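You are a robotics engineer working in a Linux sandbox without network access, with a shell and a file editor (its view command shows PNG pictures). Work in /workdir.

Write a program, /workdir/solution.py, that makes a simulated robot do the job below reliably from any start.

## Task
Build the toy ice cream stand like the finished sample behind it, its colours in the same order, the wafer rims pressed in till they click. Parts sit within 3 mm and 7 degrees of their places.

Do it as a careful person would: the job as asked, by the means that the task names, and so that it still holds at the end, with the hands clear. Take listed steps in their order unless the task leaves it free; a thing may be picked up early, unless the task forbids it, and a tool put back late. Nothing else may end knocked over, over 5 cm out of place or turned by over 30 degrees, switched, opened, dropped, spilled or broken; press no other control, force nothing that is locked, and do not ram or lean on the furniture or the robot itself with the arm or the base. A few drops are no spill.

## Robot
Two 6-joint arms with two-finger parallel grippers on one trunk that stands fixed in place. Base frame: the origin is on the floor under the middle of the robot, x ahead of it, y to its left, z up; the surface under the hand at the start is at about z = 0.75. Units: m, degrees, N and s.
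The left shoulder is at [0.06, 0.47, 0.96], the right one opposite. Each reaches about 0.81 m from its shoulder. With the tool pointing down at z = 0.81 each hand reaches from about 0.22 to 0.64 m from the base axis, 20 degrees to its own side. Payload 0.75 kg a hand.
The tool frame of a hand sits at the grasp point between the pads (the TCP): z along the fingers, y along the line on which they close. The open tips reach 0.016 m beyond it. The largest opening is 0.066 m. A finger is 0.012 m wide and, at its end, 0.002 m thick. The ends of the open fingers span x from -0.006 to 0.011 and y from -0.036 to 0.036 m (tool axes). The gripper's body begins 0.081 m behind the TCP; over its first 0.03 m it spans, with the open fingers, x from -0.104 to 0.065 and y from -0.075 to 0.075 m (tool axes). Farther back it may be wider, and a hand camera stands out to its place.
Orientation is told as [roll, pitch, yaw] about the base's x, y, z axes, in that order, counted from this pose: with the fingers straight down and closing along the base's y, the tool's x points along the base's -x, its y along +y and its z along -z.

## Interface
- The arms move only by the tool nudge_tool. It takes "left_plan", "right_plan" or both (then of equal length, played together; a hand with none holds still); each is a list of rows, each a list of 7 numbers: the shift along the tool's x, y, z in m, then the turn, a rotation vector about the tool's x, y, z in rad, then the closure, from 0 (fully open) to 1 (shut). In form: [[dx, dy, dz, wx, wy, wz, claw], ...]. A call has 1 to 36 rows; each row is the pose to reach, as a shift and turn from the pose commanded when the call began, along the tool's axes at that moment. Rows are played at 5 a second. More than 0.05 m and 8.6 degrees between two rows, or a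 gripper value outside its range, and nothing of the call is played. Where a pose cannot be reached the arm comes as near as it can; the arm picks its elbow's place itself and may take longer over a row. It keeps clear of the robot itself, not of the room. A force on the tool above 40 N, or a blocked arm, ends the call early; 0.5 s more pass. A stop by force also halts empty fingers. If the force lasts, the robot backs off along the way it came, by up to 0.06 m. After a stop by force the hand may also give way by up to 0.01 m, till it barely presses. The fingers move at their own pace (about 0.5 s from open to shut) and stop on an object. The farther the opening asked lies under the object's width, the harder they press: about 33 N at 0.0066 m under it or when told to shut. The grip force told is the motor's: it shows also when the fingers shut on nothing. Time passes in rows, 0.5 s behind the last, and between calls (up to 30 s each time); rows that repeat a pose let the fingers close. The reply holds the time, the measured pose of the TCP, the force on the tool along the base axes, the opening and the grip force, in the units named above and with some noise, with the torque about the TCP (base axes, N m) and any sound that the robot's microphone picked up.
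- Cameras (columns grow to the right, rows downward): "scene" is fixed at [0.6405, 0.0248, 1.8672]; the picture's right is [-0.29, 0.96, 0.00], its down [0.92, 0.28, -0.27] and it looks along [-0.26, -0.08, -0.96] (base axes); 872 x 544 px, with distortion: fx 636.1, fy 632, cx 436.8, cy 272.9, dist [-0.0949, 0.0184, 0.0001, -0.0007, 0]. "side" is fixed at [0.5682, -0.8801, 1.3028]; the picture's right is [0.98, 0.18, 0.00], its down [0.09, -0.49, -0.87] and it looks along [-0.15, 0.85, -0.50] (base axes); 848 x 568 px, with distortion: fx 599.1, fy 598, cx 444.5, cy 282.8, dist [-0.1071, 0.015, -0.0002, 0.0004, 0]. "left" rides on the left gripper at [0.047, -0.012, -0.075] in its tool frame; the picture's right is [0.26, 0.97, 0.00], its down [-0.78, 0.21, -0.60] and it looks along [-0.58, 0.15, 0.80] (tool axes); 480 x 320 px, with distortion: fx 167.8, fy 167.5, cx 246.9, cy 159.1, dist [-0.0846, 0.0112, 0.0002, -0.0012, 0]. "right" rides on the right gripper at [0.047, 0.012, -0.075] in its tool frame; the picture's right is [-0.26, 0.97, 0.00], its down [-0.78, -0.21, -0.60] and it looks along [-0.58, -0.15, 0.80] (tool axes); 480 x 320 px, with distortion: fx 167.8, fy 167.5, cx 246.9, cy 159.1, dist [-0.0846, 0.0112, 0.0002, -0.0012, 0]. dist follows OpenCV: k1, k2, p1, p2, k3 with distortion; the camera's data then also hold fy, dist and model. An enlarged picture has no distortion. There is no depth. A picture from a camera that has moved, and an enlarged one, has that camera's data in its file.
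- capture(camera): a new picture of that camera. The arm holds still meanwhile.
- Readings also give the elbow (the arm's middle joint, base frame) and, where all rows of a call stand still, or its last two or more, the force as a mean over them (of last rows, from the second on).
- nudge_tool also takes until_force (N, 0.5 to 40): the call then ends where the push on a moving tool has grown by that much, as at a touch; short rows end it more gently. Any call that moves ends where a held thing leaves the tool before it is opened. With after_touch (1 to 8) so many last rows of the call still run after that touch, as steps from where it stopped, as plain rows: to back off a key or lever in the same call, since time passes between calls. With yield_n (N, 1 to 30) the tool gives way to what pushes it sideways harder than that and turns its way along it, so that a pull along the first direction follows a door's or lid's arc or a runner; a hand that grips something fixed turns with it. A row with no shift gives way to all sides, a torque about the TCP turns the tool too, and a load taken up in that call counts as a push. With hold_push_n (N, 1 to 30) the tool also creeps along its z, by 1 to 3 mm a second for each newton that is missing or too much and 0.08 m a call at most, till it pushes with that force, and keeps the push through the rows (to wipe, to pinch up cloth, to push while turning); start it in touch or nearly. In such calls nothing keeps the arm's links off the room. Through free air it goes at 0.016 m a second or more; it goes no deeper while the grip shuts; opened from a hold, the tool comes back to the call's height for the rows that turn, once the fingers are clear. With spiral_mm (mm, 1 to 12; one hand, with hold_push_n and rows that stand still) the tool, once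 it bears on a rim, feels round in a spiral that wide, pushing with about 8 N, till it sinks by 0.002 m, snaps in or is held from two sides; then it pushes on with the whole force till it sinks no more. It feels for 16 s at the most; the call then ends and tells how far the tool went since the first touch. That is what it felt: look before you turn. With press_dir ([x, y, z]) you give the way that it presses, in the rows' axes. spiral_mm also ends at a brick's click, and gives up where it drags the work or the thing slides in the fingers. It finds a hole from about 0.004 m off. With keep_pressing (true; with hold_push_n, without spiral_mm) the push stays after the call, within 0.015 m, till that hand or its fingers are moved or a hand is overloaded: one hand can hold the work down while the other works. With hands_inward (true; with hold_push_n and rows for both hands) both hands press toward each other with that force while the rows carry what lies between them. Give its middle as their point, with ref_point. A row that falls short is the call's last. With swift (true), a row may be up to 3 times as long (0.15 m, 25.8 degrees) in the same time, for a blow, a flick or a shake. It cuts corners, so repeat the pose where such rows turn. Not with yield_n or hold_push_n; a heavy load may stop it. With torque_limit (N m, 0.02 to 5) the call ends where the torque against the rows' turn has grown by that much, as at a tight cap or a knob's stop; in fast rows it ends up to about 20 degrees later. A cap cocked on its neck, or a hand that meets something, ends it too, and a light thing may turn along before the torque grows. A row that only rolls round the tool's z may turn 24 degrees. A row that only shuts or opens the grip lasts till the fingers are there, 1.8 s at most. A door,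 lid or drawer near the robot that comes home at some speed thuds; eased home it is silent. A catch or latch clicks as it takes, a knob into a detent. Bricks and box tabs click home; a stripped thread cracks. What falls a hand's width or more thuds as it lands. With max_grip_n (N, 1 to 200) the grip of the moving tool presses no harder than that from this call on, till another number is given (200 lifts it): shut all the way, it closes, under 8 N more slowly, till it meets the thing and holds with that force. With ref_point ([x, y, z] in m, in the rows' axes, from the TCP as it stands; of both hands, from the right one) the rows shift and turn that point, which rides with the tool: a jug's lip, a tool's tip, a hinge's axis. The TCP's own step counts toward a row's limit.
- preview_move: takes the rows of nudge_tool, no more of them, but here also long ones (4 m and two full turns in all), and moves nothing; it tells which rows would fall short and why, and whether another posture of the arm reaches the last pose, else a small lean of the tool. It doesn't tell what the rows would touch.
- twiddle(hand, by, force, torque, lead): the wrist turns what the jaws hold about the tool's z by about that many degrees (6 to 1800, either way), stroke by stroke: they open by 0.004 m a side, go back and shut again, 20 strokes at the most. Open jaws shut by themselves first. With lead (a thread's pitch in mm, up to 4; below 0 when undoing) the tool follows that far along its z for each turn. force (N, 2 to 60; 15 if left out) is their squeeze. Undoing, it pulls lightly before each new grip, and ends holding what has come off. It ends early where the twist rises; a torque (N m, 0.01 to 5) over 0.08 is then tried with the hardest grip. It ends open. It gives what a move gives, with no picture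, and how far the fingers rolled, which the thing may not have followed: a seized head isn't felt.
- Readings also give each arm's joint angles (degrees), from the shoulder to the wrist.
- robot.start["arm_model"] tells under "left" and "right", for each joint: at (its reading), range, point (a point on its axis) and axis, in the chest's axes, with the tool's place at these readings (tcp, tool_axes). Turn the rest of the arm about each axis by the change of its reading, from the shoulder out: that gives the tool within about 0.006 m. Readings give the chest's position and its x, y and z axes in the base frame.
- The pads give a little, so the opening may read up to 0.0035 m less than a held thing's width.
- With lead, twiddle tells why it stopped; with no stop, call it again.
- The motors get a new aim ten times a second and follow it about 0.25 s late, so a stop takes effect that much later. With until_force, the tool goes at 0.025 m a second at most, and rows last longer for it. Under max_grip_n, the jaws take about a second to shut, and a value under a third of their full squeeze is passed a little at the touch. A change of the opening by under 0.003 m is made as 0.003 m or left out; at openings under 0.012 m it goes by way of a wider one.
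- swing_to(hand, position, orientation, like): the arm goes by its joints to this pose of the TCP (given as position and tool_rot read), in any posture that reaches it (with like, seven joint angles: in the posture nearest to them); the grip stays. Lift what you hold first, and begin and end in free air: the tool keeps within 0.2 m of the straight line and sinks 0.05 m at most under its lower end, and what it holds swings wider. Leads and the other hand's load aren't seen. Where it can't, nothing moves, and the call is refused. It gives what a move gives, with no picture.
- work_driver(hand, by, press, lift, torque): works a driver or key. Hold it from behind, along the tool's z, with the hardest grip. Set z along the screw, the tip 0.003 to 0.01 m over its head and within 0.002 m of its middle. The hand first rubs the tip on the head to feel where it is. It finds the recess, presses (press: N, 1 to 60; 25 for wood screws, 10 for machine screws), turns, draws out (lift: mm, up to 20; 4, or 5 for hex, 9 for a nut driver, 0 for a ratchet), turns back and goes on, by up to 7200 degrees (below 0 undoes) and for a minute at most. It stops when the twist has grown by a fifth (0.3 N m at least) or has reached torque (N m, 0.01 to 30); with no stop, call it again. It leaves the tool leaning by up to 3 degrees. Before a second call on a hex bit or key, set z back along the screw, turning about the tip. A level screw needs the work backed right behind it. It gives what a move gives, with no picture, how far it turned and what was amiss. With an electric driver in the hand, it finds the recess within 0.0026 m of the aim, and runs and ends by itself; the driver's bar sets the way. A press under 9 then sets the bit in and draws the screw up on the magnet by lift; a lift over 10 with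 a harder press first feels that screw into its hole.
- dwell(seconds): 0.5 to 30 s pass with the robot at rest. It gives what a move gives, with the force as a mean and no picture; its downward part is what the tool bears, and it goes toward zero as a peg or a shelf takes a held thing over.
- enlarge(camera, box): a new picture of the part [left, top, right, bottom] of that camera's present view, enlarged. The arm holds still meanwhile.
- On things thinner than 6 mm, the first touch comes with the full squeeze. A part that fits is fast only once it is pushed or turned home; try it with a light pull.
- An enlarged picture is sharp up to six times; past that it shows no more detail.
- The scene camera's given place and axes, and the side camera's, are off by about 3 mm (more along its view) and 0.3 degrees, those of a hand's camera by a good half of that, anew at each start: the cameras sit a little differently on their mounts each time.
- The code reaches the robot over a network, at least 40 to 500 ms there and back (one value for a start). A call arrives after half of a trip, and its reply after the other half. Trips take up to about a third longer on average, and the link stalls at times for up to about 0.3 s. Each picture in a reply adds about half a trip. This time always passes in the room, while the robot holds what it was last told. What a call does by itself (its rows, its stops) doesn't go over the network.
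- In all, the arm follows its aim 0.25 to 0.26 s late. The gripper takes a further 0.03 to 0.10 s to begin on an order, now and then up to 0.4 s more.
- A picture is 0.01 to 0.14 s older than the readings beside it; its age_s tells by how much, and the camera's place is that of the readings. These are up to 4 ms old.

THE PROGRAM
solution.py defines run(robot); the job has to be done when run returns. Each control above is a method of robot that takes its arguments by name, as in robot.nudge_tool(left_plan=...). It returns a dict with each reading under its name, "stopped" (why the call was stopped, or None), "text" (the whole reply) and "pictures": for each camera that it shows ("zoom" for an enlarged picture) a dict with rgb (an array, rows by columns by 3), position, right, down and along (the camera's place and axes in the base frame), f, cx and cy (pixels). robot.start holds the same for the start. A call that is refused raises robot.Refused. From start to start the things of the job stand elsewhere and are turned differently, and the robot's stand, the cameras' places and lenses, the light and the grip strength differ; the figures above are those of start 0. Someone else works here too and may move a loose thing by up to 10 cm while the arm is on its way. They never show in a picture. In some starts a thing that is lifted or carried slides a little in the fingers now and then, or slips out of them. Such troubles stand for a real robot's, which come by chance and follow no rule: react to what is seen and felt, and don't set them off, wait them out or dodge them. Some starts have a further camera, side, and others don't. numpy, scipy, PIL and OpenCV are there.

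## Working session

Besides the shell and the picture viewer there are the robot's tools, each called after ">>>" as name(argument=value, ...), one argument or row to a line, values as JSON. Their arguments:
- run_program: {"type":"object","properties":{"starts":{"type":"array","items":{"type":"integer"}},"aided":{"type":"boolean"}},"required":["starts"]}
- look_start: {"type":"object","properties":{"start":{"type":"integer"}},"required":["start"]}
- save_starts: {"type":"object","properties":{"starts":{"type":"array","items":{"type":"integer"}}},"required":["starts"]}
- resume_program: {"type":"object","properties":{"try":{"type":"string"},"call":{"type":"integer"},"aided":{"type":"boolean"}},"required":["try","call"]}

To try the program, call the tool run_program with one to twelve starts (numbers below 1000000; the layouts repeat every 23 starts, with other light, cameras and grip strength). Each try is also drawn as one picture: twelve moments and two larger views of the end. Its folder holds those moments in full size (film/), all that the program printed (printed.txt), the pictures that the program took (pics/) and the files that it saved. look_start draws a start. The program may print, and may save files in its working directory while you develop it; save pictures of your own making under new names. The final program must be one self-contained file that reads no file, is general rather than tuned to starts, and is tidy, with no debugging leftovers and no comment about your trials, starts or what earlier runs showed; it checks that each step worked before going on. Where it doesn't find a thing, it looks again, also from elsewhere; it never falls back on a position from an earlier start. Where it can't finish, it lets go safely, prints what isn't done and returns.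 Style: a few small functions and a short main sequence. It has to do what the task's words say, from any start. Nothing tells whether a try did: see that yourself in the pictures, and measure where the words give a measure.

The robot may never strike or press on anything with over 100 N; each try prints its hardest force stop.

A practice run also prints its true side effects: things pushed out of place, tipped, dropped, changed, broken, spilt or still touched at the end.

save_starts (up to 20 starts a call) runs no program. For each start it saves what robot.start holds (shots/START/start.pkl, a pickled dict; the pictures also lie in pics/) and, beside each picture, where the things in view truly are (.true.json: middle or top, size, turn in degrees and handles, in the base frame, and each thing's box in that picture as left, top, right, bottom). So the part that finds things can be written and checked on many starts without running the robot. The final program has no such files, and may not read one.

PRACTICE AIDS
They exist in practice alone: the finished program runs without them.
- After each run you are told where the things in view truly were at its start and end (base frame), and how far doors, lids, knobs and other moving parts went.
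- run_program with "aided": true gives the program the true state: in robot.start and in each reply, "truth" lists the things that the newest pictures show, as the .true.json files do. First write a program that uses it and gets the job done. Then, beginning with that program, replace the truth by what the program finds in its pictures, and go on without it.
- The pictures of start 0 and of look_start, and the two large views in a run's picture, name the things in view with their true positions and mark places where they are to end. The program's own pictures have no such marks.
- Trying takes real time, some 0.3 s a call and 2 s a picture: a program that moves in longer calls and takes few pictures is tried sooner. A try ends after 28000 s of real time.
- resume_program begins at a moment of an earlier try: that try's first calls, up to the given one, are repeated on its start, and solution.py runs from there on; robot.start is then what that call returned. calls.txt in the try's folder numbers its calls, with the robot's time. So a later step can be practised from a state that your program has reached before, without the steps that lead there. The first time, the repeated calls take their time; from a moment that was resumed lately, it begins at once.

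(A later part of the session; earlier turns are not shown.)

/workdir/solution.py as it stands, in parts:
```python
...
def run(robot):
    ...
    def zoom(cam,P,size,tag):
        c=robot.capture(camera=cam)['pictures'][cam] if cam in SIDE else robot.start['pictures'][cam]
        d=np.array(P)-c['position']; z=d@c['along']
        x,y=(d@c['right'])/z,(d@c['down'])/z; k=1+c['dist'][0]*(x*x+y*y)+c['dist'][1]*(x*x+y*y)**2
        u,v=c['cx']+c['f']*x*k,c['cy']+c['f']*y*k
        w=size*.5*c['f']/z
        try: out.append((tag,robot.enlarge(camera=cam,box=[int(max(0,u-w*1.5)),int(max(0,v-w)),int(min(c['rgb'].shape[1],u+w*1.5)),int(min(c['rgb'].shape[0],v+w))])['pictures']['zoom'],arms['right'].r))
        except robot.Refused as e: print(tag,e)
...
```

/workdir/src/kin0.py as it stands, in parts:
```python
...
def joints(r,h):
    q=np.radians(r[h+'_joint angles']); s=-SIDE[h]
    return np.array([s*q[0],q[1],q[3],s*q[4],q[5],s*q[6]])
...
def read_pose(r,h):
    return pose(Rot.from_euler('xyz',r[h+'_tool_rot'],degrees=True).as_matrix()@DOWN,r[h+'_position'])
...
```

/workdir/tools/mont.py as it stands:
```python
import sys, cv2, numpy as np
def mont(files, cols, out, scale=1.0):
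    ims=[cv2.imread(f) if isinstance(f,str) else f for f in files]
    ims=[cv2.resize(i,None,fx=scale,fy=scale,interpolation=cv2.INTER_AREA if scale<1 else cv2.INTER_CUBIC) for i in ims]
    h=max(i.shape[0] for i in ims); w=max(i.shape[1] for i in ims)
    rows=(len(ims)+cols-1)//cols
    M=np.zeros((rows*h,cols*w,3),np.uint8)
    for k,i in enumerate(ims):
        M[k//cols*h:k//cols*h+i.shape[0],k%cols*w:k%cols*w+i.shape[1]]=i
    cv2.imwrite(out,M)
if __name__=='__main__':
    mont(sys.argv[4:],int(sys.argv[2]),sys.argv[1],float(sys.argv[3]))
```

View /workdir/v/a.png

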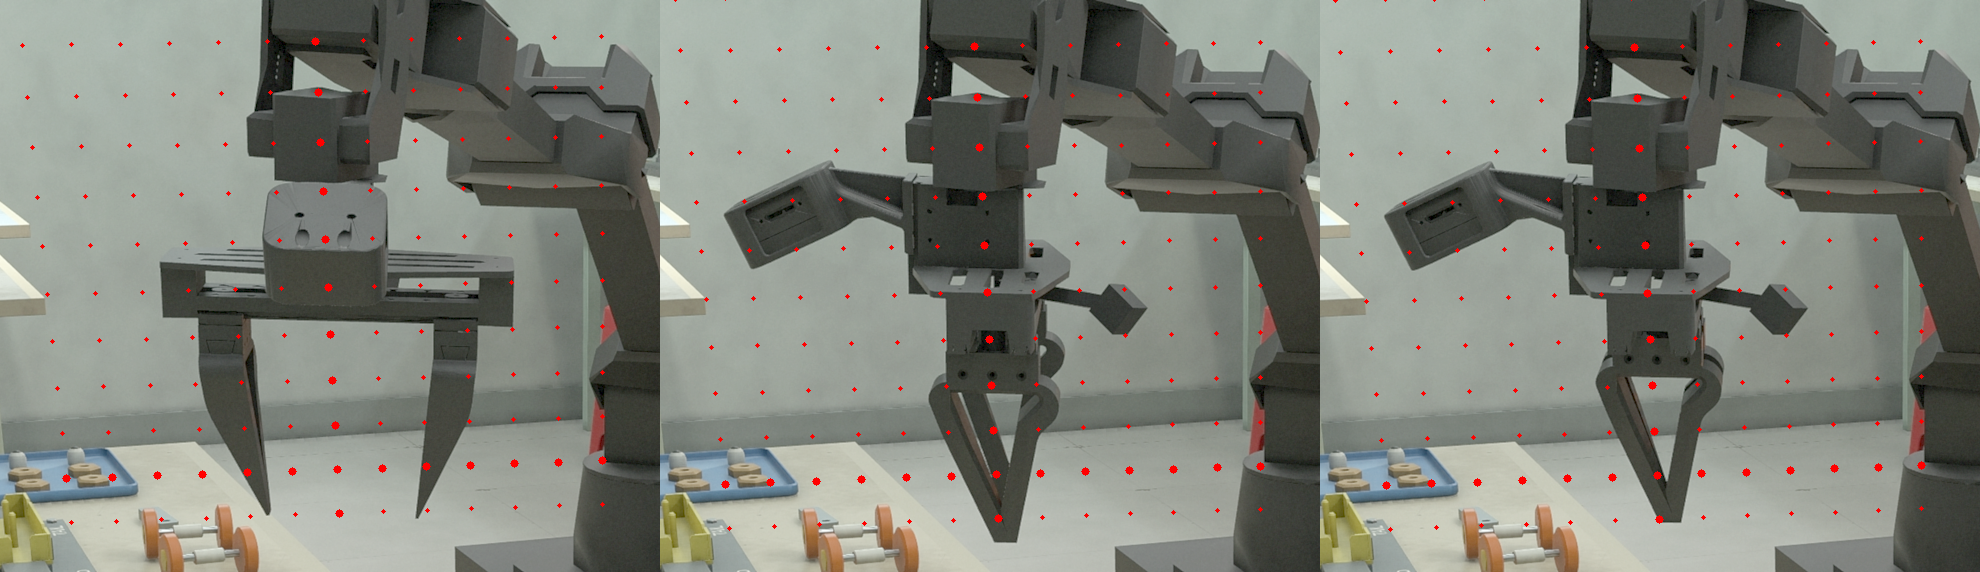

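```bash
cd /workdir
cat > src/p1_geometry.py <<'E'
"""Builds the toy ice cream stand like the sample behind it.

The overhead camera finds the parts.  The hand cameras tell where a hand truly is and how a part
sits in its fingers, by fitting the parts' known outlines to the picture.  Every grasp is planned
together with its placement, so that the arm can reach both and touches nothing else.
"""
import cv2
import numpy as np
from scipy.spatial.transform import Rotation

MM, DEG = 1e-3, np.pi / 180
TABLE = 0.75
UP = np.array([0.0, 0.0, 1.0])


class Failed(Exception):
    """A step did not work out."""


# ---------------------------------------------------------------- poses

def norm(v):
    return np.linalg.norm(v, axis=-1)


def unit(v):
    return v / np.maximum(norm(v), 1e-12)[..., None]


def turn(vector):
    """Rotation matrices of rotation vectors."""
    vector = np.array(vector, float)
    return Rotation.from_rotvec(vector.reshape(-1, 3)).as_matrix().reshape(vector.shape + (3,))


def rx(angle):
    return turn(np.multiply.outer(angle, [1, 0, 0]))


def ry(angle):
    return turn(np.multiply.outer(angle, [0, 1, 0]))


def rz(angle):
    return turn(np.multiply.outer(angle, UP))


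def pose(R=np.eye(3), p=(0, 0, 0)):
    T = np.zeros(np.broadcast_shapes(np.shape(R)[:-2], np.shape(p)[:-1]) + (4, 4))
    T[..., :3, :3], T[..., :3, 3], T[..., 3, 3] = R, p, 1
    return T


def shift(x=0.0, y=0.0, z=0.0):
    return pose(p=(x, y, z))


inv = np.linalg.inv


def apply(T, points):
    """Points moved by a pose, or by each of many poses."""
    return points @ np.swapaxes(T[..., :3, :3], -1, -2) + (T[..., None, :3, 3] if T.ndim > 2 else T[:3, 3])


def twist(x, pivot):
    """The motion that turns by x[3:] about the pivot and shifts by x[:3]."""
    R = turn(x[..., 3:])
    return pose(R, pivot + x[..., :3] - R @ pivot)


def untwist(T, pivot):
    return np.r_[apply(T, pivot) - pivot, Rotation.from_matrix(T[:3, :3]).as_rotvec()]


def apart(A, B):
    """Distance and angle between two poses."""
    x = untwist(B @ inv(A), A[:3, 3])
    return norm(x[:3]), norm(x[3:])


def tilt_of(T):
    return np.arccos(np.clip(T[..., 2, 2], -1, 1))


def wrap(angle):
    return (angle + np.pi) % (2 * np.pi) - np.pi


# ---------------------------------------------------------------- shapes (sizes in mm)

def ring(n, radius, z, x=0):
    a = np.arange(n) * 2 * np.pi / n
    return np.c_[x + radius * np.cos(a), radius * np.sin(a), np.full(n, z)] * MM


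def hexagon(flats, z, x=0):
    return ring(6, flats / np.sqrt(3), z, x)


def oblong(x0, x1, y0, y1, z):
    return np.array([(x1, y1, z), (x0, y1, z), (x0, y0, z), (x1, y0, z)]) * MM


def octagon(length, width, cut, z):
    a, b = length / 2, width / 2
    half = [(a, b - cut), (a - cut, b), (cut - a, b), (-a, b - cut)]
    return np.array([(s * x, s * y, z) for s in (1, -1) for x, y in half]) * MM


class Solid:
    """A convex body through a stack of outlines.  An edge is its two ends and two face normals."""

    def __init__(self, *outlines):
        V = np.array(outlines)
        W = np.roll(V, -1, 1)
        side = unit(np.cross(W[1:] - V[:-1], V[1:] - W[:-1]))
        cap = np.broadcast_to(UP, V[:1].shape)
        faces = np.concatenate([-cap, side, cap])
        normals = np.vstack([-UP, side.reshape(-1, 3), UP])
        anchors = np.vstack([V[0, 0], V[:-1].reshape(-1, 3), V[-1, 0]])
        self.normals, self.offsets = normals, (normals * anchors).sum(1)
        self.corners = V.reshape(-1, 3)
        self.middle = self.corners.mean(0)
        self.radius = norm(self.corners - self.middle).max()
        self.edges = np.concatenate([np.stack([V, W, faces[:-1], faces[1:]], 2).reshape(-1, 4, 3),
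                                     np.stack([V[:-1], V[1:], side, np.roll(side, 1, 1)], 2).reshape(-1, 4, 3)])

    def distance(self, points):
        return (points @ self.normals.T - self.offsets).max(-1)


def box(x0, x1, y0, y1, z0, z1):
    return Solid(oblong(x0, x1, y0, y1, z0), oblong(x0, x1, y0, y1, z1))


def lathe(n, *profile):
    return Solid(*[ring(n, radius, z) for radius, z in profile])


def hexagonal(*profile):
    return Solid(*[hexagon(flats, z) for flats, z in profile])


def hole_edges(outline):
    ends, up = np.roll(outline, -1, 0), np.broadcast_to(UP, outline.shape)
    return np.stack([outline, ends, up, unit(np.cross(up, ends - outline))], 1)


class Shape:
    """Solids with holes in their top, and points along the edges that show in pictures."""

    def __init__(self, solids, holes=(), step=2.5, top_only=False):
        self.solids, self.holes = solids, holes
        self.corners = np.vstack([s.corners for s in solids])
        self.middle = (self.corners.min(0) + self.corners.max(0)) / 2
        self.radius = norm(self.corners - self.middle).max()
        E = np.concatenate([s.edges for s in solids] + [hole_edges(h) for h in holes])
        if top_only:
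            E = E[E[:, :2, 2].min(1) > self.corners[:, 2].max() - 1e-5]
        counts = np.maximum(1, np.round(norm(E[:, 1] - E[:, 0]) / (step * MM))).astype(int)
        t = np.concatenate([(np.arange(n) + .5) / n for n in counts])[:, None]
        E = np.repeat(E, counts, 0)
        self.points, self.along = E[:, 0] * (1 - t) + E[:, 1] * t, unit(E[:, 1] - E[:, 0])
        self.faces = E[:, 2:]
        self.sharp = (E[:, 2] * E[:, 3]).sum(1) < .7
        self.skin = self.surface_points()

    def distance(self, points):
        return np.min([s.distance(points) for s in self.solids], 0)

    def surface_points(self, cell=6 * MM):
        """Points about a cell apart all over the surface, for keeping clear of it."""
        low, high = self.corners.min(0), self.corners.max(0)
        grid = np.stack(np.meshgrid(*[np.linspace(a, b, int((b - a) / cell) + 2) for a, b in zip(low, high)]), -1)
        found = [self.corners]
        for solid in self.solids:
            P = grid.reshape(-1, 3)
            P = P[np.abs(solid.distance(P)) < cell * .7]
            for _ in range(3):
                gaps = P @ solid.normals.T - solid.offsets
                P = P - solid.normals[gaps.argmax(1)] * gaps.max(1)[:, None]
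            found.append(P)
        P = np.vstack(found)
        return P[np.unique(np.round(P / (cell * .6)), axis=0, return_index=True)[1]]


SOCKET_X, CONE_X = 108, 68
SHAPES = {
    'base': Shape([Solid(octagon(260, 92, 12, 0), octagon(260, 92, 12, 16))],
                  [hexagon(25, 16, x) for x in (-SOCKET_X, SOCKET_X)], 4, top_only=True),
    'deck': Shape([Solid(octagon(244, 55.8, 8, 0), octagon(244, 55.8, 8, 10))],
                  [hexagon(36, 10, x) for x in (-CONE_X, 0, CONE_X)]
                  + [ring(16, 6.8, 10, x) for x in (-SOCKET_X, SOCKET_X)], 4),
    'pillar': Shape([hexagonal((23.8, 0), (23.8, 63.2), (22.5, 63.9)), lathe(16, (6, 63.9), (6, 77), (4.05, 80))]),
    'cone': Shape([hexagonal((1.6, 0), (47.5, 69.5))], [hexagon(42, 69.5)]),
    'rim': Shape([hexagonal((34.8, 0), (41.6, 8.4)), hexagonal((50.9, 8.4), (50.9, 16), (49, 17))],
                 [ring(16, 8.5, 17)]),
    'scoop': Shape([lathe(24, (22, 14.4), (23.3, 15.8), (22.7, 29),
                          *[(22.7 * np.cos(a), 29 + 22.6 * np.sin(a)) for a in np.arange(12, 90, 12) * DEG]),
                    lathe(16, (4, 0), (6, 2.5), (6, 14.4))], step=4),
    'rack': Shape([box(-108, 108, -28, 28, 56, 66), box(-108, 108, -42, 42, 0, 6),
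                   box(-108, -98, -28, 28, 6, 56), box(98, 108, -28, 28, 6, 56)],
                  [hexagon(36, 66, x) for x in (-CONE_X, 0, CONE_X)], 5),
    'board': Shape([box(-108, 108, -32, 32, 0, 19)], [ring(16, 7, 19, x) for x in (-CONE_X, 0, CONE_X)], 5),
    'plinth': Shape([box(-145, 145, -55, 55, 0, 50)], step=6),
}


def hand_shape(gap):
    """The gripper in its tool frame, with the fingertips this far apart."""
    g = gap / MM / 2
    sections = [(-70, -21, 29, 8.2, 26), (-45, -16.8, 29, 5.9, 25.5), (-20, -10.2, 18, 3.5, 17.5), (16.5, -.5, 10.3, 0, 1.5)]
    fingers = [Solid(*[oblong(x0, x1, *sorted((s * (g + y0), s * (g + y1))), z) for z, x0, x1, y0, y1 in sections])
               for s in (1, -1)]
    return fingers + [box(-20, 20, -75, 75, -96, -69), box(-34, 30, -60, 60, -100, -90), box(20, 65, -25, 25, -92, -65),
                      box(-109, -30, -24, 24, -138, -90), box(-35, 25, -35, 35, -225, -96)]


class Thing:
    def __init__(self, kind, T, colour=None):
        self.kind, self.T, self.shape = kind, T, SHAPES[kind]
        self.colour = colour or COLOUR_OF[kind]

    @property
    def middle(self):
        return apply(self.T, self.shape.middle)

    def at(self, T):
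        return Thing(self.kind, T, self.colour)


COLOUR_OF = {'base': 'white', 'deck': 'teal', 'pillar': 'red', 'cone': 'brown', 'rim': 'tan',
             'rack': 'wood', 'board': 'wood', 'plinth': 'wood'}
FLAVOURS = ('pink', 'green', 'purple')
E
cat > src/p2_pictures.py <<'E'


# ---------------------------------------------------------------- pictures

# log(red/green), log(blue/green) and log brightness against the table's; spread of the brightness below and above
PALETTE = {
    'table': (0, 0, 0, .6, .15), 'shade': (-.03, .1, -1.2, .7, .5), 'mat': (-.24, .03, -.1, .5, .3),
    'white': (-.05, .1, .25, .12, .3), 'teal': (-.8, .17, -.5, .6, .4), 'red': (.95, -.03, -.85, .6, .4),
    'brown': (.42, -.15, -1.1, 1., .25), 'tan': (.15, -.27, -.18, .3, .25), 'wood': (.2, -.19, -.55, .6, .17),
    'pink': (.46, .3, -.15, .6, .3), 'green': (-.45, -.24, -.25, .45, .3), 'purple': (.24, .73, -.45, .6, .4),
    'toy': (-.66, -.52, -.8, .6, .3), 'yellow': (.08, -1.1, -.5, .6, .4),
}
COLOURS = list(PALETTE)


def colour_shares(rgb, table):
    """For each pixel, how likely it is to be of each colour of the palette."""
    rel = np.log(rgb + 3) - np.log(table + 3).astype(np.float32)
    u, v, bright = rel[..., 0] - rel[..., 1], rel[..., 2] - rel[..., 1], rel.mean(-1)
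    grain = .035 + 1.2 / (rgb.mean(-1) + 8)
    odds = []
    for cu, cv, level, below, above in PALETTE.values():
        size = float(np.hypot(cu, cv))
        a, b = (cu / size, cv / size) if size else (1, 0)
        along, across = grain + .2 * size, grain + .07 * size
        far = (((u - cu) * a + (v - cv) * b) / along) ** 2 + (((v - cv) * a - (u - cu) * b) / across) ** 2
        far += ((bright - level) / np.where(bright < level, np.float32(below), np.float32(above))) ** 2
        odds.append((1 + far / 8) ** -5.5 / (along * across * (below + above)))
    odds = np.stack(odds, -1)
    return odds / odds.sum(-1, keepdims=True)


class View:
    """A picture with its camera.  T is the camera's pose; blind is a mask of what the fingers hide."""

    def __init__(self, picture, T=None, table=None):
        self.rgb = picture['rgb'].astype(np.float32)
        self.size = np.array(self.rgb.shape[1::-1])
        U, _, Vt = np.linalg.svd(np.c_[picture['right'], picture['down'], picture['along']])
        self.T = pose(U @ Vt, picture['position']) if T is None else T
        self.focal = np.array([picture['f'], picture.get('fy', picture['f'])])
        self.centre = np.array([picture['cx'], picture['cy']])
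        self.dist = np.array(picture.get('dist', np.zeros(5)), float)
        self.table, self.shares, self.blind = table, None, np.zeros(self.rgb.shape[:2], np.uint8)

    @property
    def eye(self):
        return self.T[:3, 3]

    def project(self, points):
        Q = (points - self.eye) @ self.T[:3, :3]
        depth = np.maximum(Q[..., 2], 1e-3)
        x, y = np.clip(Q[..., 0] / depth, -3, 3), np.clip(Q[..., 1] / depth, -3, 3)
        r = x * x + y * y
        k1, k2, p1, p2, _ = self.dist
        k = 1 + k1 * r + k2 * r * r
        bent = np.stack([x * k + 2 * p1 * x * y + p2 * (r + 2 * x * x), y * k + p1 * (r + 2 * y * y) + 2 * p2 * x * y], -1)
        return bent * self.focal + self.centre

    def ground(self, pixels, z):
        """The points at height z that these pixels show."""
        flat = (np.reshape(pixels, (-1, 1, 2)) - self.centre) / self.focal
        flat = cv2.undistortPoints(flat, np.eye(3), self.dist)[:, 0]
        rays = np.c_[flat, np.ones(len(flat))] @ self.T[:3, :3].T
        return self.eye + rays * ((z - self.eye[2]) / rays[:, 2])[:, None]

    def shows(self, pixels, margin=3):
        inside = ((pixels > margin) & (pixels < self.size - 1 - margin)).all(-1)
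        return inside & (self.lookup(self.blind, pixels) == 0)

    def lookup(self, image, pixels):
        index = np.clip(np.round(pixels), 0, self.size - 1).astype(int)
        return image[index[..., 1], index[..., 0]]

    def scale(self, point):
        """Pixels to the metre at this point."""
        return self.focal[0] / norm(point - self.eye)

    def share(self, *colours):
        if self.shares is None:
            self.shares = colour_shares(cv2.GaussianBlur(self.rgb, (0, 0), .7), self.table)
        return self.shares[..., [COLOURS.index(c) for c in colours]].sum(-1)

    def table_colour(self, things=()):
        """The colour of the bare table top in this picture, or None if little of it shows."""
        grid = np.stack(np.meshgrid(np.arange(.26, .7, .012), np.arange(-.42, .42, .012), [TABLE]), -1).reshape(-1, 3)
        pixels = self.project(grid)
        colours = self.lookup(self.rgb, pixels[self.shows(pixels) & ~hidden(grid, self.eye, things, .01)])
        if len(colours) < 150:
            return None
        return np.median(colours[colours[:, 1] > np.percentile(colours[:, 1], 35)], 0)

    def paint(self, solids, T, mask=None):
        """The mask of what these solids cover."""
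        mask = np.zeros_like(self.blind) if mask is None else mask
        for solid in solids:
            points = apply(T, np.linspace(solid.edges[:, 0], solid.edges[:, 1], 4).reshape(-1, 3))
            points = points[(points - self.eye) @ self.T[:3, 2] > .005]
            if len(points):
                cv2.fillConvexPoly(mask, cv2.convexHull(np.round(self.project(points) * 4).astype(np.int32)), 1, shift=2)
        return mask


def hidden(points, eye, things, grow=0.0):
    """Which of the points lie behind one of the things."""
    out = np.zeros(len(points), bool)
    for thing in things:
        back = inv(thing.T)
        P = apply(back, points)
        rays = apply(back, eye) - P
        length, rays = norm(rays), unit(rays)
        for solid in thing.shape.solids:
            nearest = P + rays * np.clip(((solid.middle - P) * rays).sum(1), 0, length)[:, None]
            i = np.flatnonzero(norm(nearest - solid.middle) < solid.radius + grow)
            if len(i):
                slope = rays[i] @ solid.normals.T
                t = (solid.offsets + grow - P[i] @ solid.normals.T) / np.where(np.abs(slope) < 1e-9, 1e-9, slope)
                out[i] |= np.where(slope < 0, t, 0).max(1) < np.minimum(np.where(slope >= 0, t, 9).min(1), length[i])
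    return out


class Outline:
    """The edge points of a thing that a view should show: each with its pixel, its outward normal
    in the picture, and whether it borders on the background (else it is a crease)."""

    def __init__(self, thing, view, others=()):
        shape, R = thing.shape, thing.T[:3, :3]
        facing = (unit(apply(inv(thing.T), view.eye) - shape.points)[:, None] * shape.faces).sum(2)
        turning = facing.prod(1) < 0
        i = np.flatnonzero(turning | (shape.sharp & (facing.min(1) > .2)))
        i = i[view.shows(view.project(apply(thing.T, shape.points[i])))]
        points = apply(thing.T, shape.points[i])
        seen = ~hidden(points, view.eye, [thing], -.2 * MM) & ~hidden(points, view.eye, others, .7 * MM)
        i, self.points = i[seen], points[seen]
        self.pixels = view.project(self.points)
        along = view.project(self.points + shape.along[i] @ R.T * 1e-4) - self.pixels
        self.length = np.clip(norm(along) / 1e-4 / view.scale(self.points), 0, 1)
        outward = view.project(self.points + shape.faces[i].sum(1) @ R.T * 1e-4) - self.pixels
        normals = unit(along)[:, ::-1] * [1, -1]
        self.normals = normals * np.where((outward * normals).sum(1) < 0, -1, 1)[:, None]
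        beyond = self.points + unit(self.points - view.eye) * .15
        before_itself = hidden(beyond + unit(shape.faces[i].sum(1) @ R.T) * 2 * MM, view.eye, [thing])
        self.border = turning[i] & ~before_itself
        self.colours = ('tan', 'wood') if thing.colour in ('tan', 'wood') else (thing.colour,)
        if thing.kind == 'base':
            self.border[:] = True

    def measure(self, view, reach):
        """How far along each normal the edge truly lies, and how clearly it shows (0 to 1)."""
        steps = np.arange(-reach - 2.5, reach + 2.6, .5)
        sideways = self.normals[:, ::-1] * [1, -1]
        lines = (self.pixels[:, None] + steps[:, None] * self.normals[:, None]).astype(np.float32)

        def read(image, side=0):
            return cv2.remap(image, lines + side * sideways[:, None].astype(np.float32), None, cv2.INTER_LINEAR,
                             borderMode=cv2.BORDER_REPLICATE)

        profile = sum(read(view.rgb, side) for side in (-1, 0, 1)) / 3
        slope = norm(profile[:, 5:-2] - profile[:, 2:-5])
        own = read(view.share(*self.colours))
        inner, outer = np.maximum(own[:, :-7], own[:, 1:-6]), np.minimum(own[:, 7:], own[:, 6:-1])
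        fitting = np.where(self.border[:, None], inner * (1 - .85 * outer), .5 * np.maximum(inner, outer) * (reach < 4))
        places = (steps[3:-4] + steps[4:-3]) / 2
        left, mid, right = slope[:, :-2], slope[:, 1:-1], slope[:, 2:]
        clear = (mid >= np.maximum(left, right)) * (fitting[:, 1:-1] * mid ** 2 / (mid ** 2 + 12 ** 2))
        best = (clear * np.exp(-.5 * (places[1:-1] / (reach + 1)) ** 2) * mid ** .3).argmax(1)
        left, mid, right, clear = (a[np.arange(len(a)), best] for a in (left, mid, right, clear))
        return places[1:-1][best] + .25 * (left - right) / np.minimum(left - 2 * mid + right, -1e-6) * (clear > 0), clear


def align(things, views, pivot, spread, others=(), reaches=(6, 4, 3, 2, 1.5), start=np.eye(4)):
    """The motion that lays the things' edges on those in the views.

    spread says how far it is expected to go, along and about each axis.  Also returned: the share of
    the border that was found in place, the number of such points, and the information on the motion."""
    prior = np.diag(1 / np.square(spread))
    motion, found, expected, info = start, 0, 0, np.zeros((6, 6))
    for reach in reaches:
        moved = [t.at(motion @ t.T) for t in things]
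        rows = []
        for view in views:
            for thing in moved:
                line = Outline(thing, view, [t for t in moved if t is not thing] + list(others))
                if len(line.points):
                    nudged = view.project(apply(twist(np.eye(6) * 1e-5, pivot), line.points))
                    slopes = ((nudged - line.pixels) * line.normals).sum(2).T / 1e-5
                    offsets, clear = line.measure(view, reach)
                    density = np.clip(view.scale(line.points) * line.length * MM, .05, 1)
                    rows.append(np.c_[slopes, offsets, clear * density, line.border, clear])
        if not rows:
            break
        rows = np.vstack(rows)
        J, offsets, weights, border, clear = rows[:, :6], *rows[:, 6:].T
        x, so_far = np.zeros(6), untwist(motion, pivot)
        for width in (reach, reach * .6, reach * .4, reach * .4):
            w = weights / (1 + ((offsets - J @ x) / width) ** 2) ** 2 / (.5 + .15 * reach) ** 2
            info = J.T @ (J * w[:, None])
            x = np.linalg.solve(info + prior, J.T @ (w * offsets) - prior @ so_far)
        motion = twist(x, pivot) @ motion
        found, expected = (border * (clear > .15) * (np.abs(offsets - J @ x) < 1.2)).sum(), border.sum()
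    return motion, found / max(expected, 1), found, info


def rough_align(things, view, pivot, spread, others=(), rounds=4, tries=600):
    """A first guess for align where the things may be far off: the motion, among many drawn from
    the spread, that puts their colours inside their outlines and other colours outside."""
    rng = np.random.default_rng(0)
    best, width = np.zeros(6), np.array(spread, float)
    for _ in range(rounds):
        moved = [t.at(twist(best, pivot) @ t.T) for t in things]
        draws = best + np.vstack([np.zeros(6), rng.normal(size=(tries, 6)) * width])
        motions = twist(draws, pivot) @ inv(twist(best, pivot))
        score = -.3 * np.square(draws / spread).sum(1)
        for thing in moved:
            line = Outline(thing, view, [t for t in moved if t is not thing] + list(others))
            i = np.flatnonzero(line.border)
            i = i[::len(i) // 50 + 1]
            if len(i):
                blur = np.clip(norm(width[:3]) * view.scale(thing.middle) * .15 + norm(width[3:]) * 12, 1, 5)
                own = cv2.GaussianBlur(view.share(*line.colours), (0, 0), blur)
                pixels, step = view.project(apply(motions, line.points[i])), line.normals[i] * (1 + blur)
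                gain = view.lookup(own, pixels - step) - view.lookup(own, pixels + step)
                score += (gain * view.shows(pixels)).sum(1)
        elite = draws[np.argsort(-score)[:12]]
        best, width = elite[0], np.maximum(elite.std(0) * .6, width * .4)
    return twist(best, pivot)
E
cat > tools/build.py <<'E'
import glob,sys
src=''.join(open(f).read() for f in sorted(glob.glob('/workdir/src/p[0-9]_*.py')))
open('/workdir/src/lib.py','w').write(src)
if len(sys.argv)>1:
    open('/workdir/solution.py','w').write(src+''.join(open(f).read() for f in sys.argv[2:]))
E
cat > tools/dbg.py <<'E'
import sys,pickle,json,time; sys.path[:0]=['/workdir/src','/workdir/tools']
from lib import *
from mont import mont
np.set_printoptions(precision=2,suppress=True,linewidth=170)
COL={'table':(150,170,180),'shade':(40,40,40),'mat':(150,200,150),'white':(255,255,255),'teal':(200,200,0),'red':(0,0,255),'brown':(20,40,110),'tan':(0,200,255),'wood':(40,110,170),'pink':(200,130,255),'green':(0,255,0),'purple':(200,0,130),'toy':(0,110,0),'yellow':(0,255,255),'finger':(0,0,0)}
def labels(v):
    v.share('table'); return np.array([COL[c] for c in COLOURS],np.uint8)[v.shares.argmax(-1)]
def draw(view,things,scale=1,gamma=1,blind=False):
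    im=(255*(view.rgb[...,::-1]/255)**gamma).astype(np.uint8)
    if blind: im[view.blind>0,0]=120
    im=cv2.resize(im,None,fx=scale,fy=scale,interpolation=cv2.INTER_CUBIC)
    for t in things:
        l=Outline(t,view,[o for o in things if o is not t])
        for p,r in zip((l.pixels+.5)*scale-.5,l.border): cv2.circle(im,tuple(np.round(p*16).astype(int)),12,(0,255,255) if r else (255,255,0),-1,cv2.LINE_AA,4)
    return im
def start(s): return pickle.load(open(f'/workdir/shots/{s}/start.pkl','rb'))
def truth(s):
    out={}
    for c in ('scene','side','left','right'):
        try:
            for t in json.load(open(f'/workdir/shots/{s}/pics/000_{c}.true.json'))['things']: out[t['name'],tuple(t['centre'])]=t
        except FileNotFoundError: pass
    return list(out.values())
E
python3 tools/build.py; python3 - <<'E'
import sys; sys.path[:0]=['tools']
from dbg import *
ims=[]
for s in (10,19):
    v=View(start(s)['pictures']['scene']); v.table=v.table_colour(); t=time.time(); ims.append(labels(v)); print(time.time()-t,v.shares.dtype)
mont(ims,2,'v/a.png'); ims=[]
for s,ks in ((0,(2,4,30)),(3,(1,26,29))):
    d=pickle.load(open(f'runs/005_start{s}/data.pkl','rb'))
    for k in ks:
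        l=d['log'][k]; v=View(l['pic']); 
        from kin0 import read_pose
        v.blind=v.paint(hand_shape(.066)[:2],read_pose(l['r'],l['h']))
        v.table=v.table_colour(); print(v.table)
        ims+= [draw(v,[],blind=True),labels(v)]
mont(ims,4,'v/b.png')
a,b=cv2.imread('v/a.png'),cv2.imread('v/b.png'); cv2.imwrite('v/a.png',np.vstack([cv2.resize(a,(1920,600)),b]))
E
```

```text
0.1361544132232666 float32
0.08348512649536133 float32
[169. 160. 135.]
[208. 199. 171.]
[159. 146. 116.]
[188. 169. 133.]
[161. 157. 134.]
[146. 141. 120.]
```

View /workdir/v/a.png

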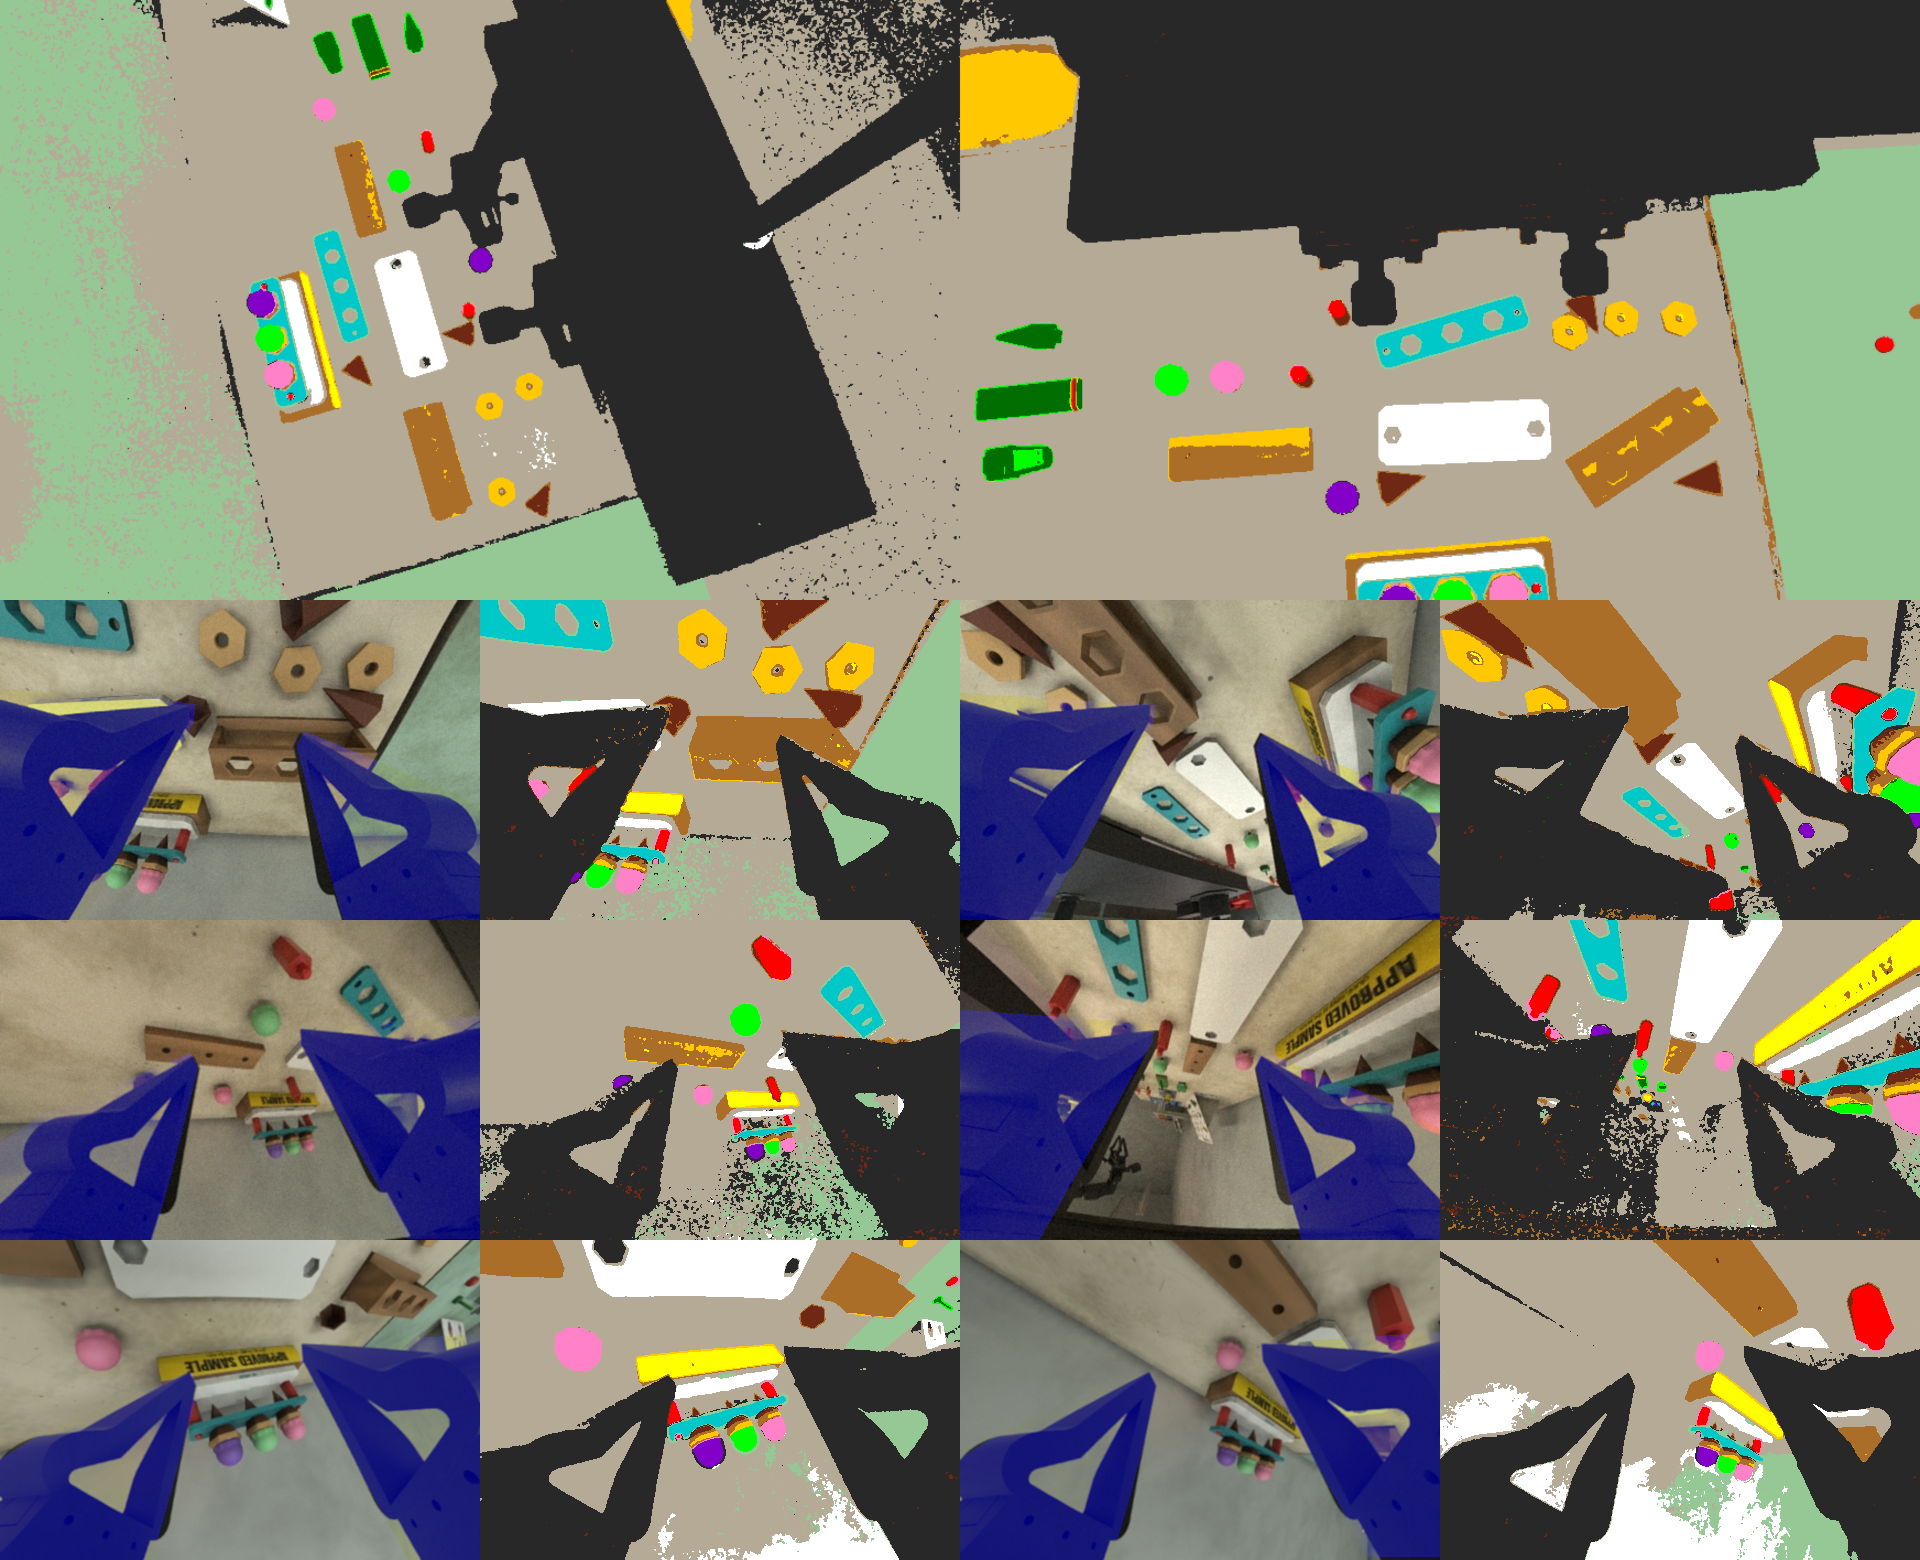

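```bash
cd /workdir; cat >> src/p1_geometry.py <<'E'

# Where each part belongs, in the frame of the base.
PILLAR_Z, DECK_Z, CONE_Z, RIM_Z, SCOOP_Z = np.array([4, 68, 26, 87.1, 89.7]) * MM


def place_of(kind, slot):
    across = {'pillar': SOCKET_X, 'deck': 0}.get(kind, CONE_X) * slot * MM
    return shift(across, 0, {'pillar': PILLAR_Z, 'deck': DECK_Z, 'cone': CONE_Z, 'rim': RIM_Z, 'scoop': SCOOP_Z}[kind])


def sample_things(T, flavours):
    """The finished stand on its plinth."""
    base = T @ shift(z=50 * MM)
    things = [Thing('plinth', T), Thing('base', base)]
    things += [Thing(kind, base @ place_of(kind, slot)) for kind, slots in
               (('pillar', (-1, 1)), ('deck', (0,)), ('cone', (-1, 0, 1)), ('rim', (-1, 0, 1))) for slot in slots]
    return things + [Thing('scoop', base @ place_of('scoop', slot), f) for slot, f in zip((-1, 0, 1), flavours)]
E
sed -i 's/sections = \[(-70, -21, 29, 8.2, 26), (-45, -16.8, 29, 5.9, 25.5), (-20, -10.2, 18, 3.5, 17.5), (16.5, -.5, 10.3, 0, 1.5)\]/sections = [(-70, -24, 29, 8.2, 26), (-48, -23, 29, 6.1, 25.5), (-20, -13.5, 19, 3.5, 17.5), (16.5, -.5, 10.3, 0, 1.5)]/' src/p1_geometry.py
python3 tools/build.py; cat > tools/handloc.py <<'E'
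import sys; sys.path[:0]=['tools']
from dbg import *
from kin0 import read_pose, joints, ik
K={'stand base':'base','cone deck':'deck','stand pillar':'pillar','wafer cone':'cone','wafer rim':'rim','ice cream scoop':'scoop'}
poses=pickle.load(open('v/poses.pkl','rb')); out=[]; ims=[]
for s,ps in zip((0,3),poses):
    d=pickle.load(open(f'runs/005_start{s}/data.pkl','rb'))
    sc=View(d['scene']); sc.table=sc.table_colour(); things=[]
    for n,T in ps:
        col=None
        if K[n]=='scoop': col=max(FLAVOURS,key=lambda f:sc.lookup(sc.share(f),sc.project(T[:3,3]+[0,0,.03])))
        things.append(Thing(K[n],T,col))
    cam=align(things,[sc],sc.eye,[.004]*3+[.006]*3)[0]; sc.T=inv(cam)@sc.T
    for t in truth(s):
        k={'wooden cone stand':'rack','peg board':'board'}.get(t['name'])
        if k:
            th=Thing(k,pose(rz(t['yaw']*DEG),[*t['centre'][:2],.75])); m,q,_,_=align([th],[sc],th.middle,[.001,.001,1e-5,1e-5,1e-5,.01],things,(2,1.5)); things.append(th.at(m@th.T))
    things+=sample_things(pose(rz(-90*DEG),[.702,0,.75] if s==0 else [.752,.05,.75]),('pink','green','purple'))
    ims.append(draw(sc,things))
    for i,l in enumerate(d['log']):
        t0=time.time(); h=l['h']; v=View(l['pic']); T=read_pose(l['r'],h); C0=v.T.copy()
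        v.blind=cv2.dilate(v.paint(hand_shape(.066)[:2],T),np.ones((9,9)))
        v.table=v.table_colour(things)
        if v.table is None: continue
        piv=apply(T,np.array([0,0,-.1])); sp=[.008]*3+[3*DEG]*3
        m=rough_align(things,v,piv,sp)
        m,q,n,info=align(things,[v],piv,sp,start=m)
        v.T=inv(m)@v.T; sd=np.sqrt(np.diag(np.linalg.inv(info+np.eye(6))))
        x=untwist(inv(m),T[:3,3])
        print(s,h,i,'q %.2f n %d'%(q,n),x[:3]*1000,x[3:]/DEG,sd[:3]*1000,sd[3:]/DEG,'%.1f'%(time.time()-t0)) if i%3==0 else 0
        out.append(dict(s=s,h=h,q=joints(l['r'],h),T=T,C0=C0,C=v.T,info=info,piv=piv,quality=q,n=n,cmd=l['cmd']))
        if i%12==2: ims.append(draw(v,things,1.7))
pickle.dump(out,open('v/handloc.pkl','wb'))
mont([ims[0],ims[1],ims[3],ims[6],ims[8],ims[9]],2,'v/a.png')
E
python3 tools/handloc.py
```

```text
0 left 3 q 0.89 n 397 [-1.01 -3.99  2.49] [-1.33  0.15  1.06] [0.88 0.57 0.34] [0.1  0.18 0.03] 0.5
0 left 6 q 0.97 n 543 [ 0.09 -1.77  2.92] [-0.83 -0.18  1.49] [0.81 0.49 0.74] [0.11 0.16 0.05] 0.5
0 left 9 q 0.80 n 928 [-1.86  0.4   1.07] [-1.41  0.2   0.17] [0.34 0.73 0.38] [0.07 0.08 0.07] 0.8
0 left 12 q 0.93 n 786 [-0.26 -2.15  3.43] [-1.01 -0.22  1.2 ] [0.36 0.42 0.35] [0.08 0.06 0.04] 0.7
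0 left 15 q 0.68 n 407 [-0.1   1.74  1.31] [-0.76 -1.03  1.23] [0.62 0.48 0.26] [0.09 0.14 0.04] 0.7
0 left 18 q 0.92 n 625 [ 1.04 -3.19  1.81] [-1.44 -0.34  1.12] [0.48 0.47 0.35] [0.08 0.1  0.05] 0.6
0 left 21 q 0.87 n 436 [-5.06 -0.13 -0.56] [-0.8  -1.06  0.74] [0.53 0.54 0.27] [0.14 0.12 0.05] 0.6
0 right 24 q 0.72 n 695 [-2.49  6.28  4.09] [-1.04 -2.38  3.85] [0.36 0.49 0.4 ] [0.08 0.08 0.05] 0.8
0 right 27 q 0.77 n 892 [-1.31  5.28  3.07] [-0.28 -2.48  3.77] [0.28 0.34 0.18] [0.06 0.05 0.04] 0.8
0 right 30 q 0.74 n 921 [0.05 0.34 3.  ] [-1.24 -3.28  2.84] [0.37 0.45 0.41] [0.08 0.07 0.05] 0.8
0 right 33 q 0.82 n 939 [-3.52  8.03  3.74] [ 0.81 -2.48  3.44] [0.31 0.36 0.33] [0.05 0.07 0.04] 0.8
0 right 36 q 0.71 n 467 [0.44 4.69 3.63] [ 0.58 -2.92  3.01] [1.47 0.67 0.79] [0.13 0.24 0.11] 0.5
0 right 39 q 0.73 n 586 [0.75 4.42 1.14] [ 0.89 -2.85  2.95] [0.6  0.5  0.47] [0.09 0.13 0.03] 0.6
0 right 42 q 0.92 n 207 [1.4  6.06 1.15] [ 0.15 -1.99  3.7 ] [0.81 0.78 0.29] [0.17 0.17 0.07] 0.4
0 right 45 q 0.80 n 431 [-2.32  6.74  2.03] [-0.32 -2.07  3.71] [0.8  0.52 0.33] [0.1  0.18 0.04] 0.5
3 left 0 q 0.92 n 424 [-3.06 -0.66  3.77] [-2.98  1.3   3.64] [0.67 0.68 0.28] [0.16 0.14 0.05] 0.6
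3 left 3 q 0.98 n 503 [3.54 6.55 7.47] [-2.04  3.18  2.87] [0.78 0.61 0.54] [0.12 0.16 0.04] 0.5
3 left 6 q 0.98 n 506 [6.39 6.22 8.64] [-2.34  2.74  3.39] [0.78 0.63 0.91] [0.13 0.16 0.06] 0.5
3 left 9 q 0.76 n 1136 [-3.13  8.41 -1.11] [-1.68  2.91  3.05] [0.26 0.41 0.31] [0.05 0.07 0.05] 0.9
3 left 12 q 0.91 n 674 [6.05 8.44 9.92] [-3.03  2.55  2.36] [0.64 0.5  0.45] [0.1  0.13 0.05] 0.5
3 left 15 q 0.86 n 637 [-2.33  3.18  6.86] [-3.21  1.41  2.93] [0.7  0.46 0.25] [0.09 0.14 0.04] 0.6
3 left 18 q 0.91 n 529 [-1.8   7.01  6.85] [-2.04  3.02  3.08] [0.45 0.55 0.36] [0.09 0.1  0.07] 0.6
3 left 21 q 0.87 n 440 [-2.17  2.2   3.61] [-2.48  1.55  3.78] [0.59 0.69 0.57] [0.15 0.15 0.05] 0.6
3 right 24 q 0.72 n 560 [2.32 3.09 0.03] [0.83 0.03 0.08] [0.81 0.93 0.57] [0.14 0.12 0.1 ] 0.8
3 right 27 q 0.73 n 832 [ 2.87  3.05 -0.07] [1.19 0.04 0.08] [0.48 0.52 0.27] [0.1  0.09 0.05] 0.9
3 right 30 q 0.68 n 830 [4.98 2.4  2.54] [ 1.38 -0.42  0.13] [0.77 0.81 0.66] [0.14 0.09 0.09] 0.9
3 right 33 q 0.84 n 841 [2.47 0.07 2.24] [1.19 0.95 0.29] [0.3  0.31 0.43] [0.05 0.09 0.04] 0.7
3 right 36 q 0.90 n 562 [-2.25  1.96  3.08] [1.52 0.86 0.55] [0.91 0.58 0.6 ] [0.12 0.19 0.05] 0.6
3 right 39 q 0.89 n 692 [-3.31  1.72  2.02] [1.87 0.68 0.26] [0.64 0.28 0.38] [0.06 0.15 0.04] 0.6
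3 right 42 q 0.92 n 207 [-2.17 -1.74 -1.6 ] [1.48 0.55 0.58] [0.94 1.16 0.36] [0.25 0.21 0.08] 0.5
3 right 45 q 0.85 n 319 [ 1.97 -0.62 -1.6 ] [1.14 0.7  0.91] [1.25 0.87 0.5 ] [0.17 0.26 0.08] 0.5
```

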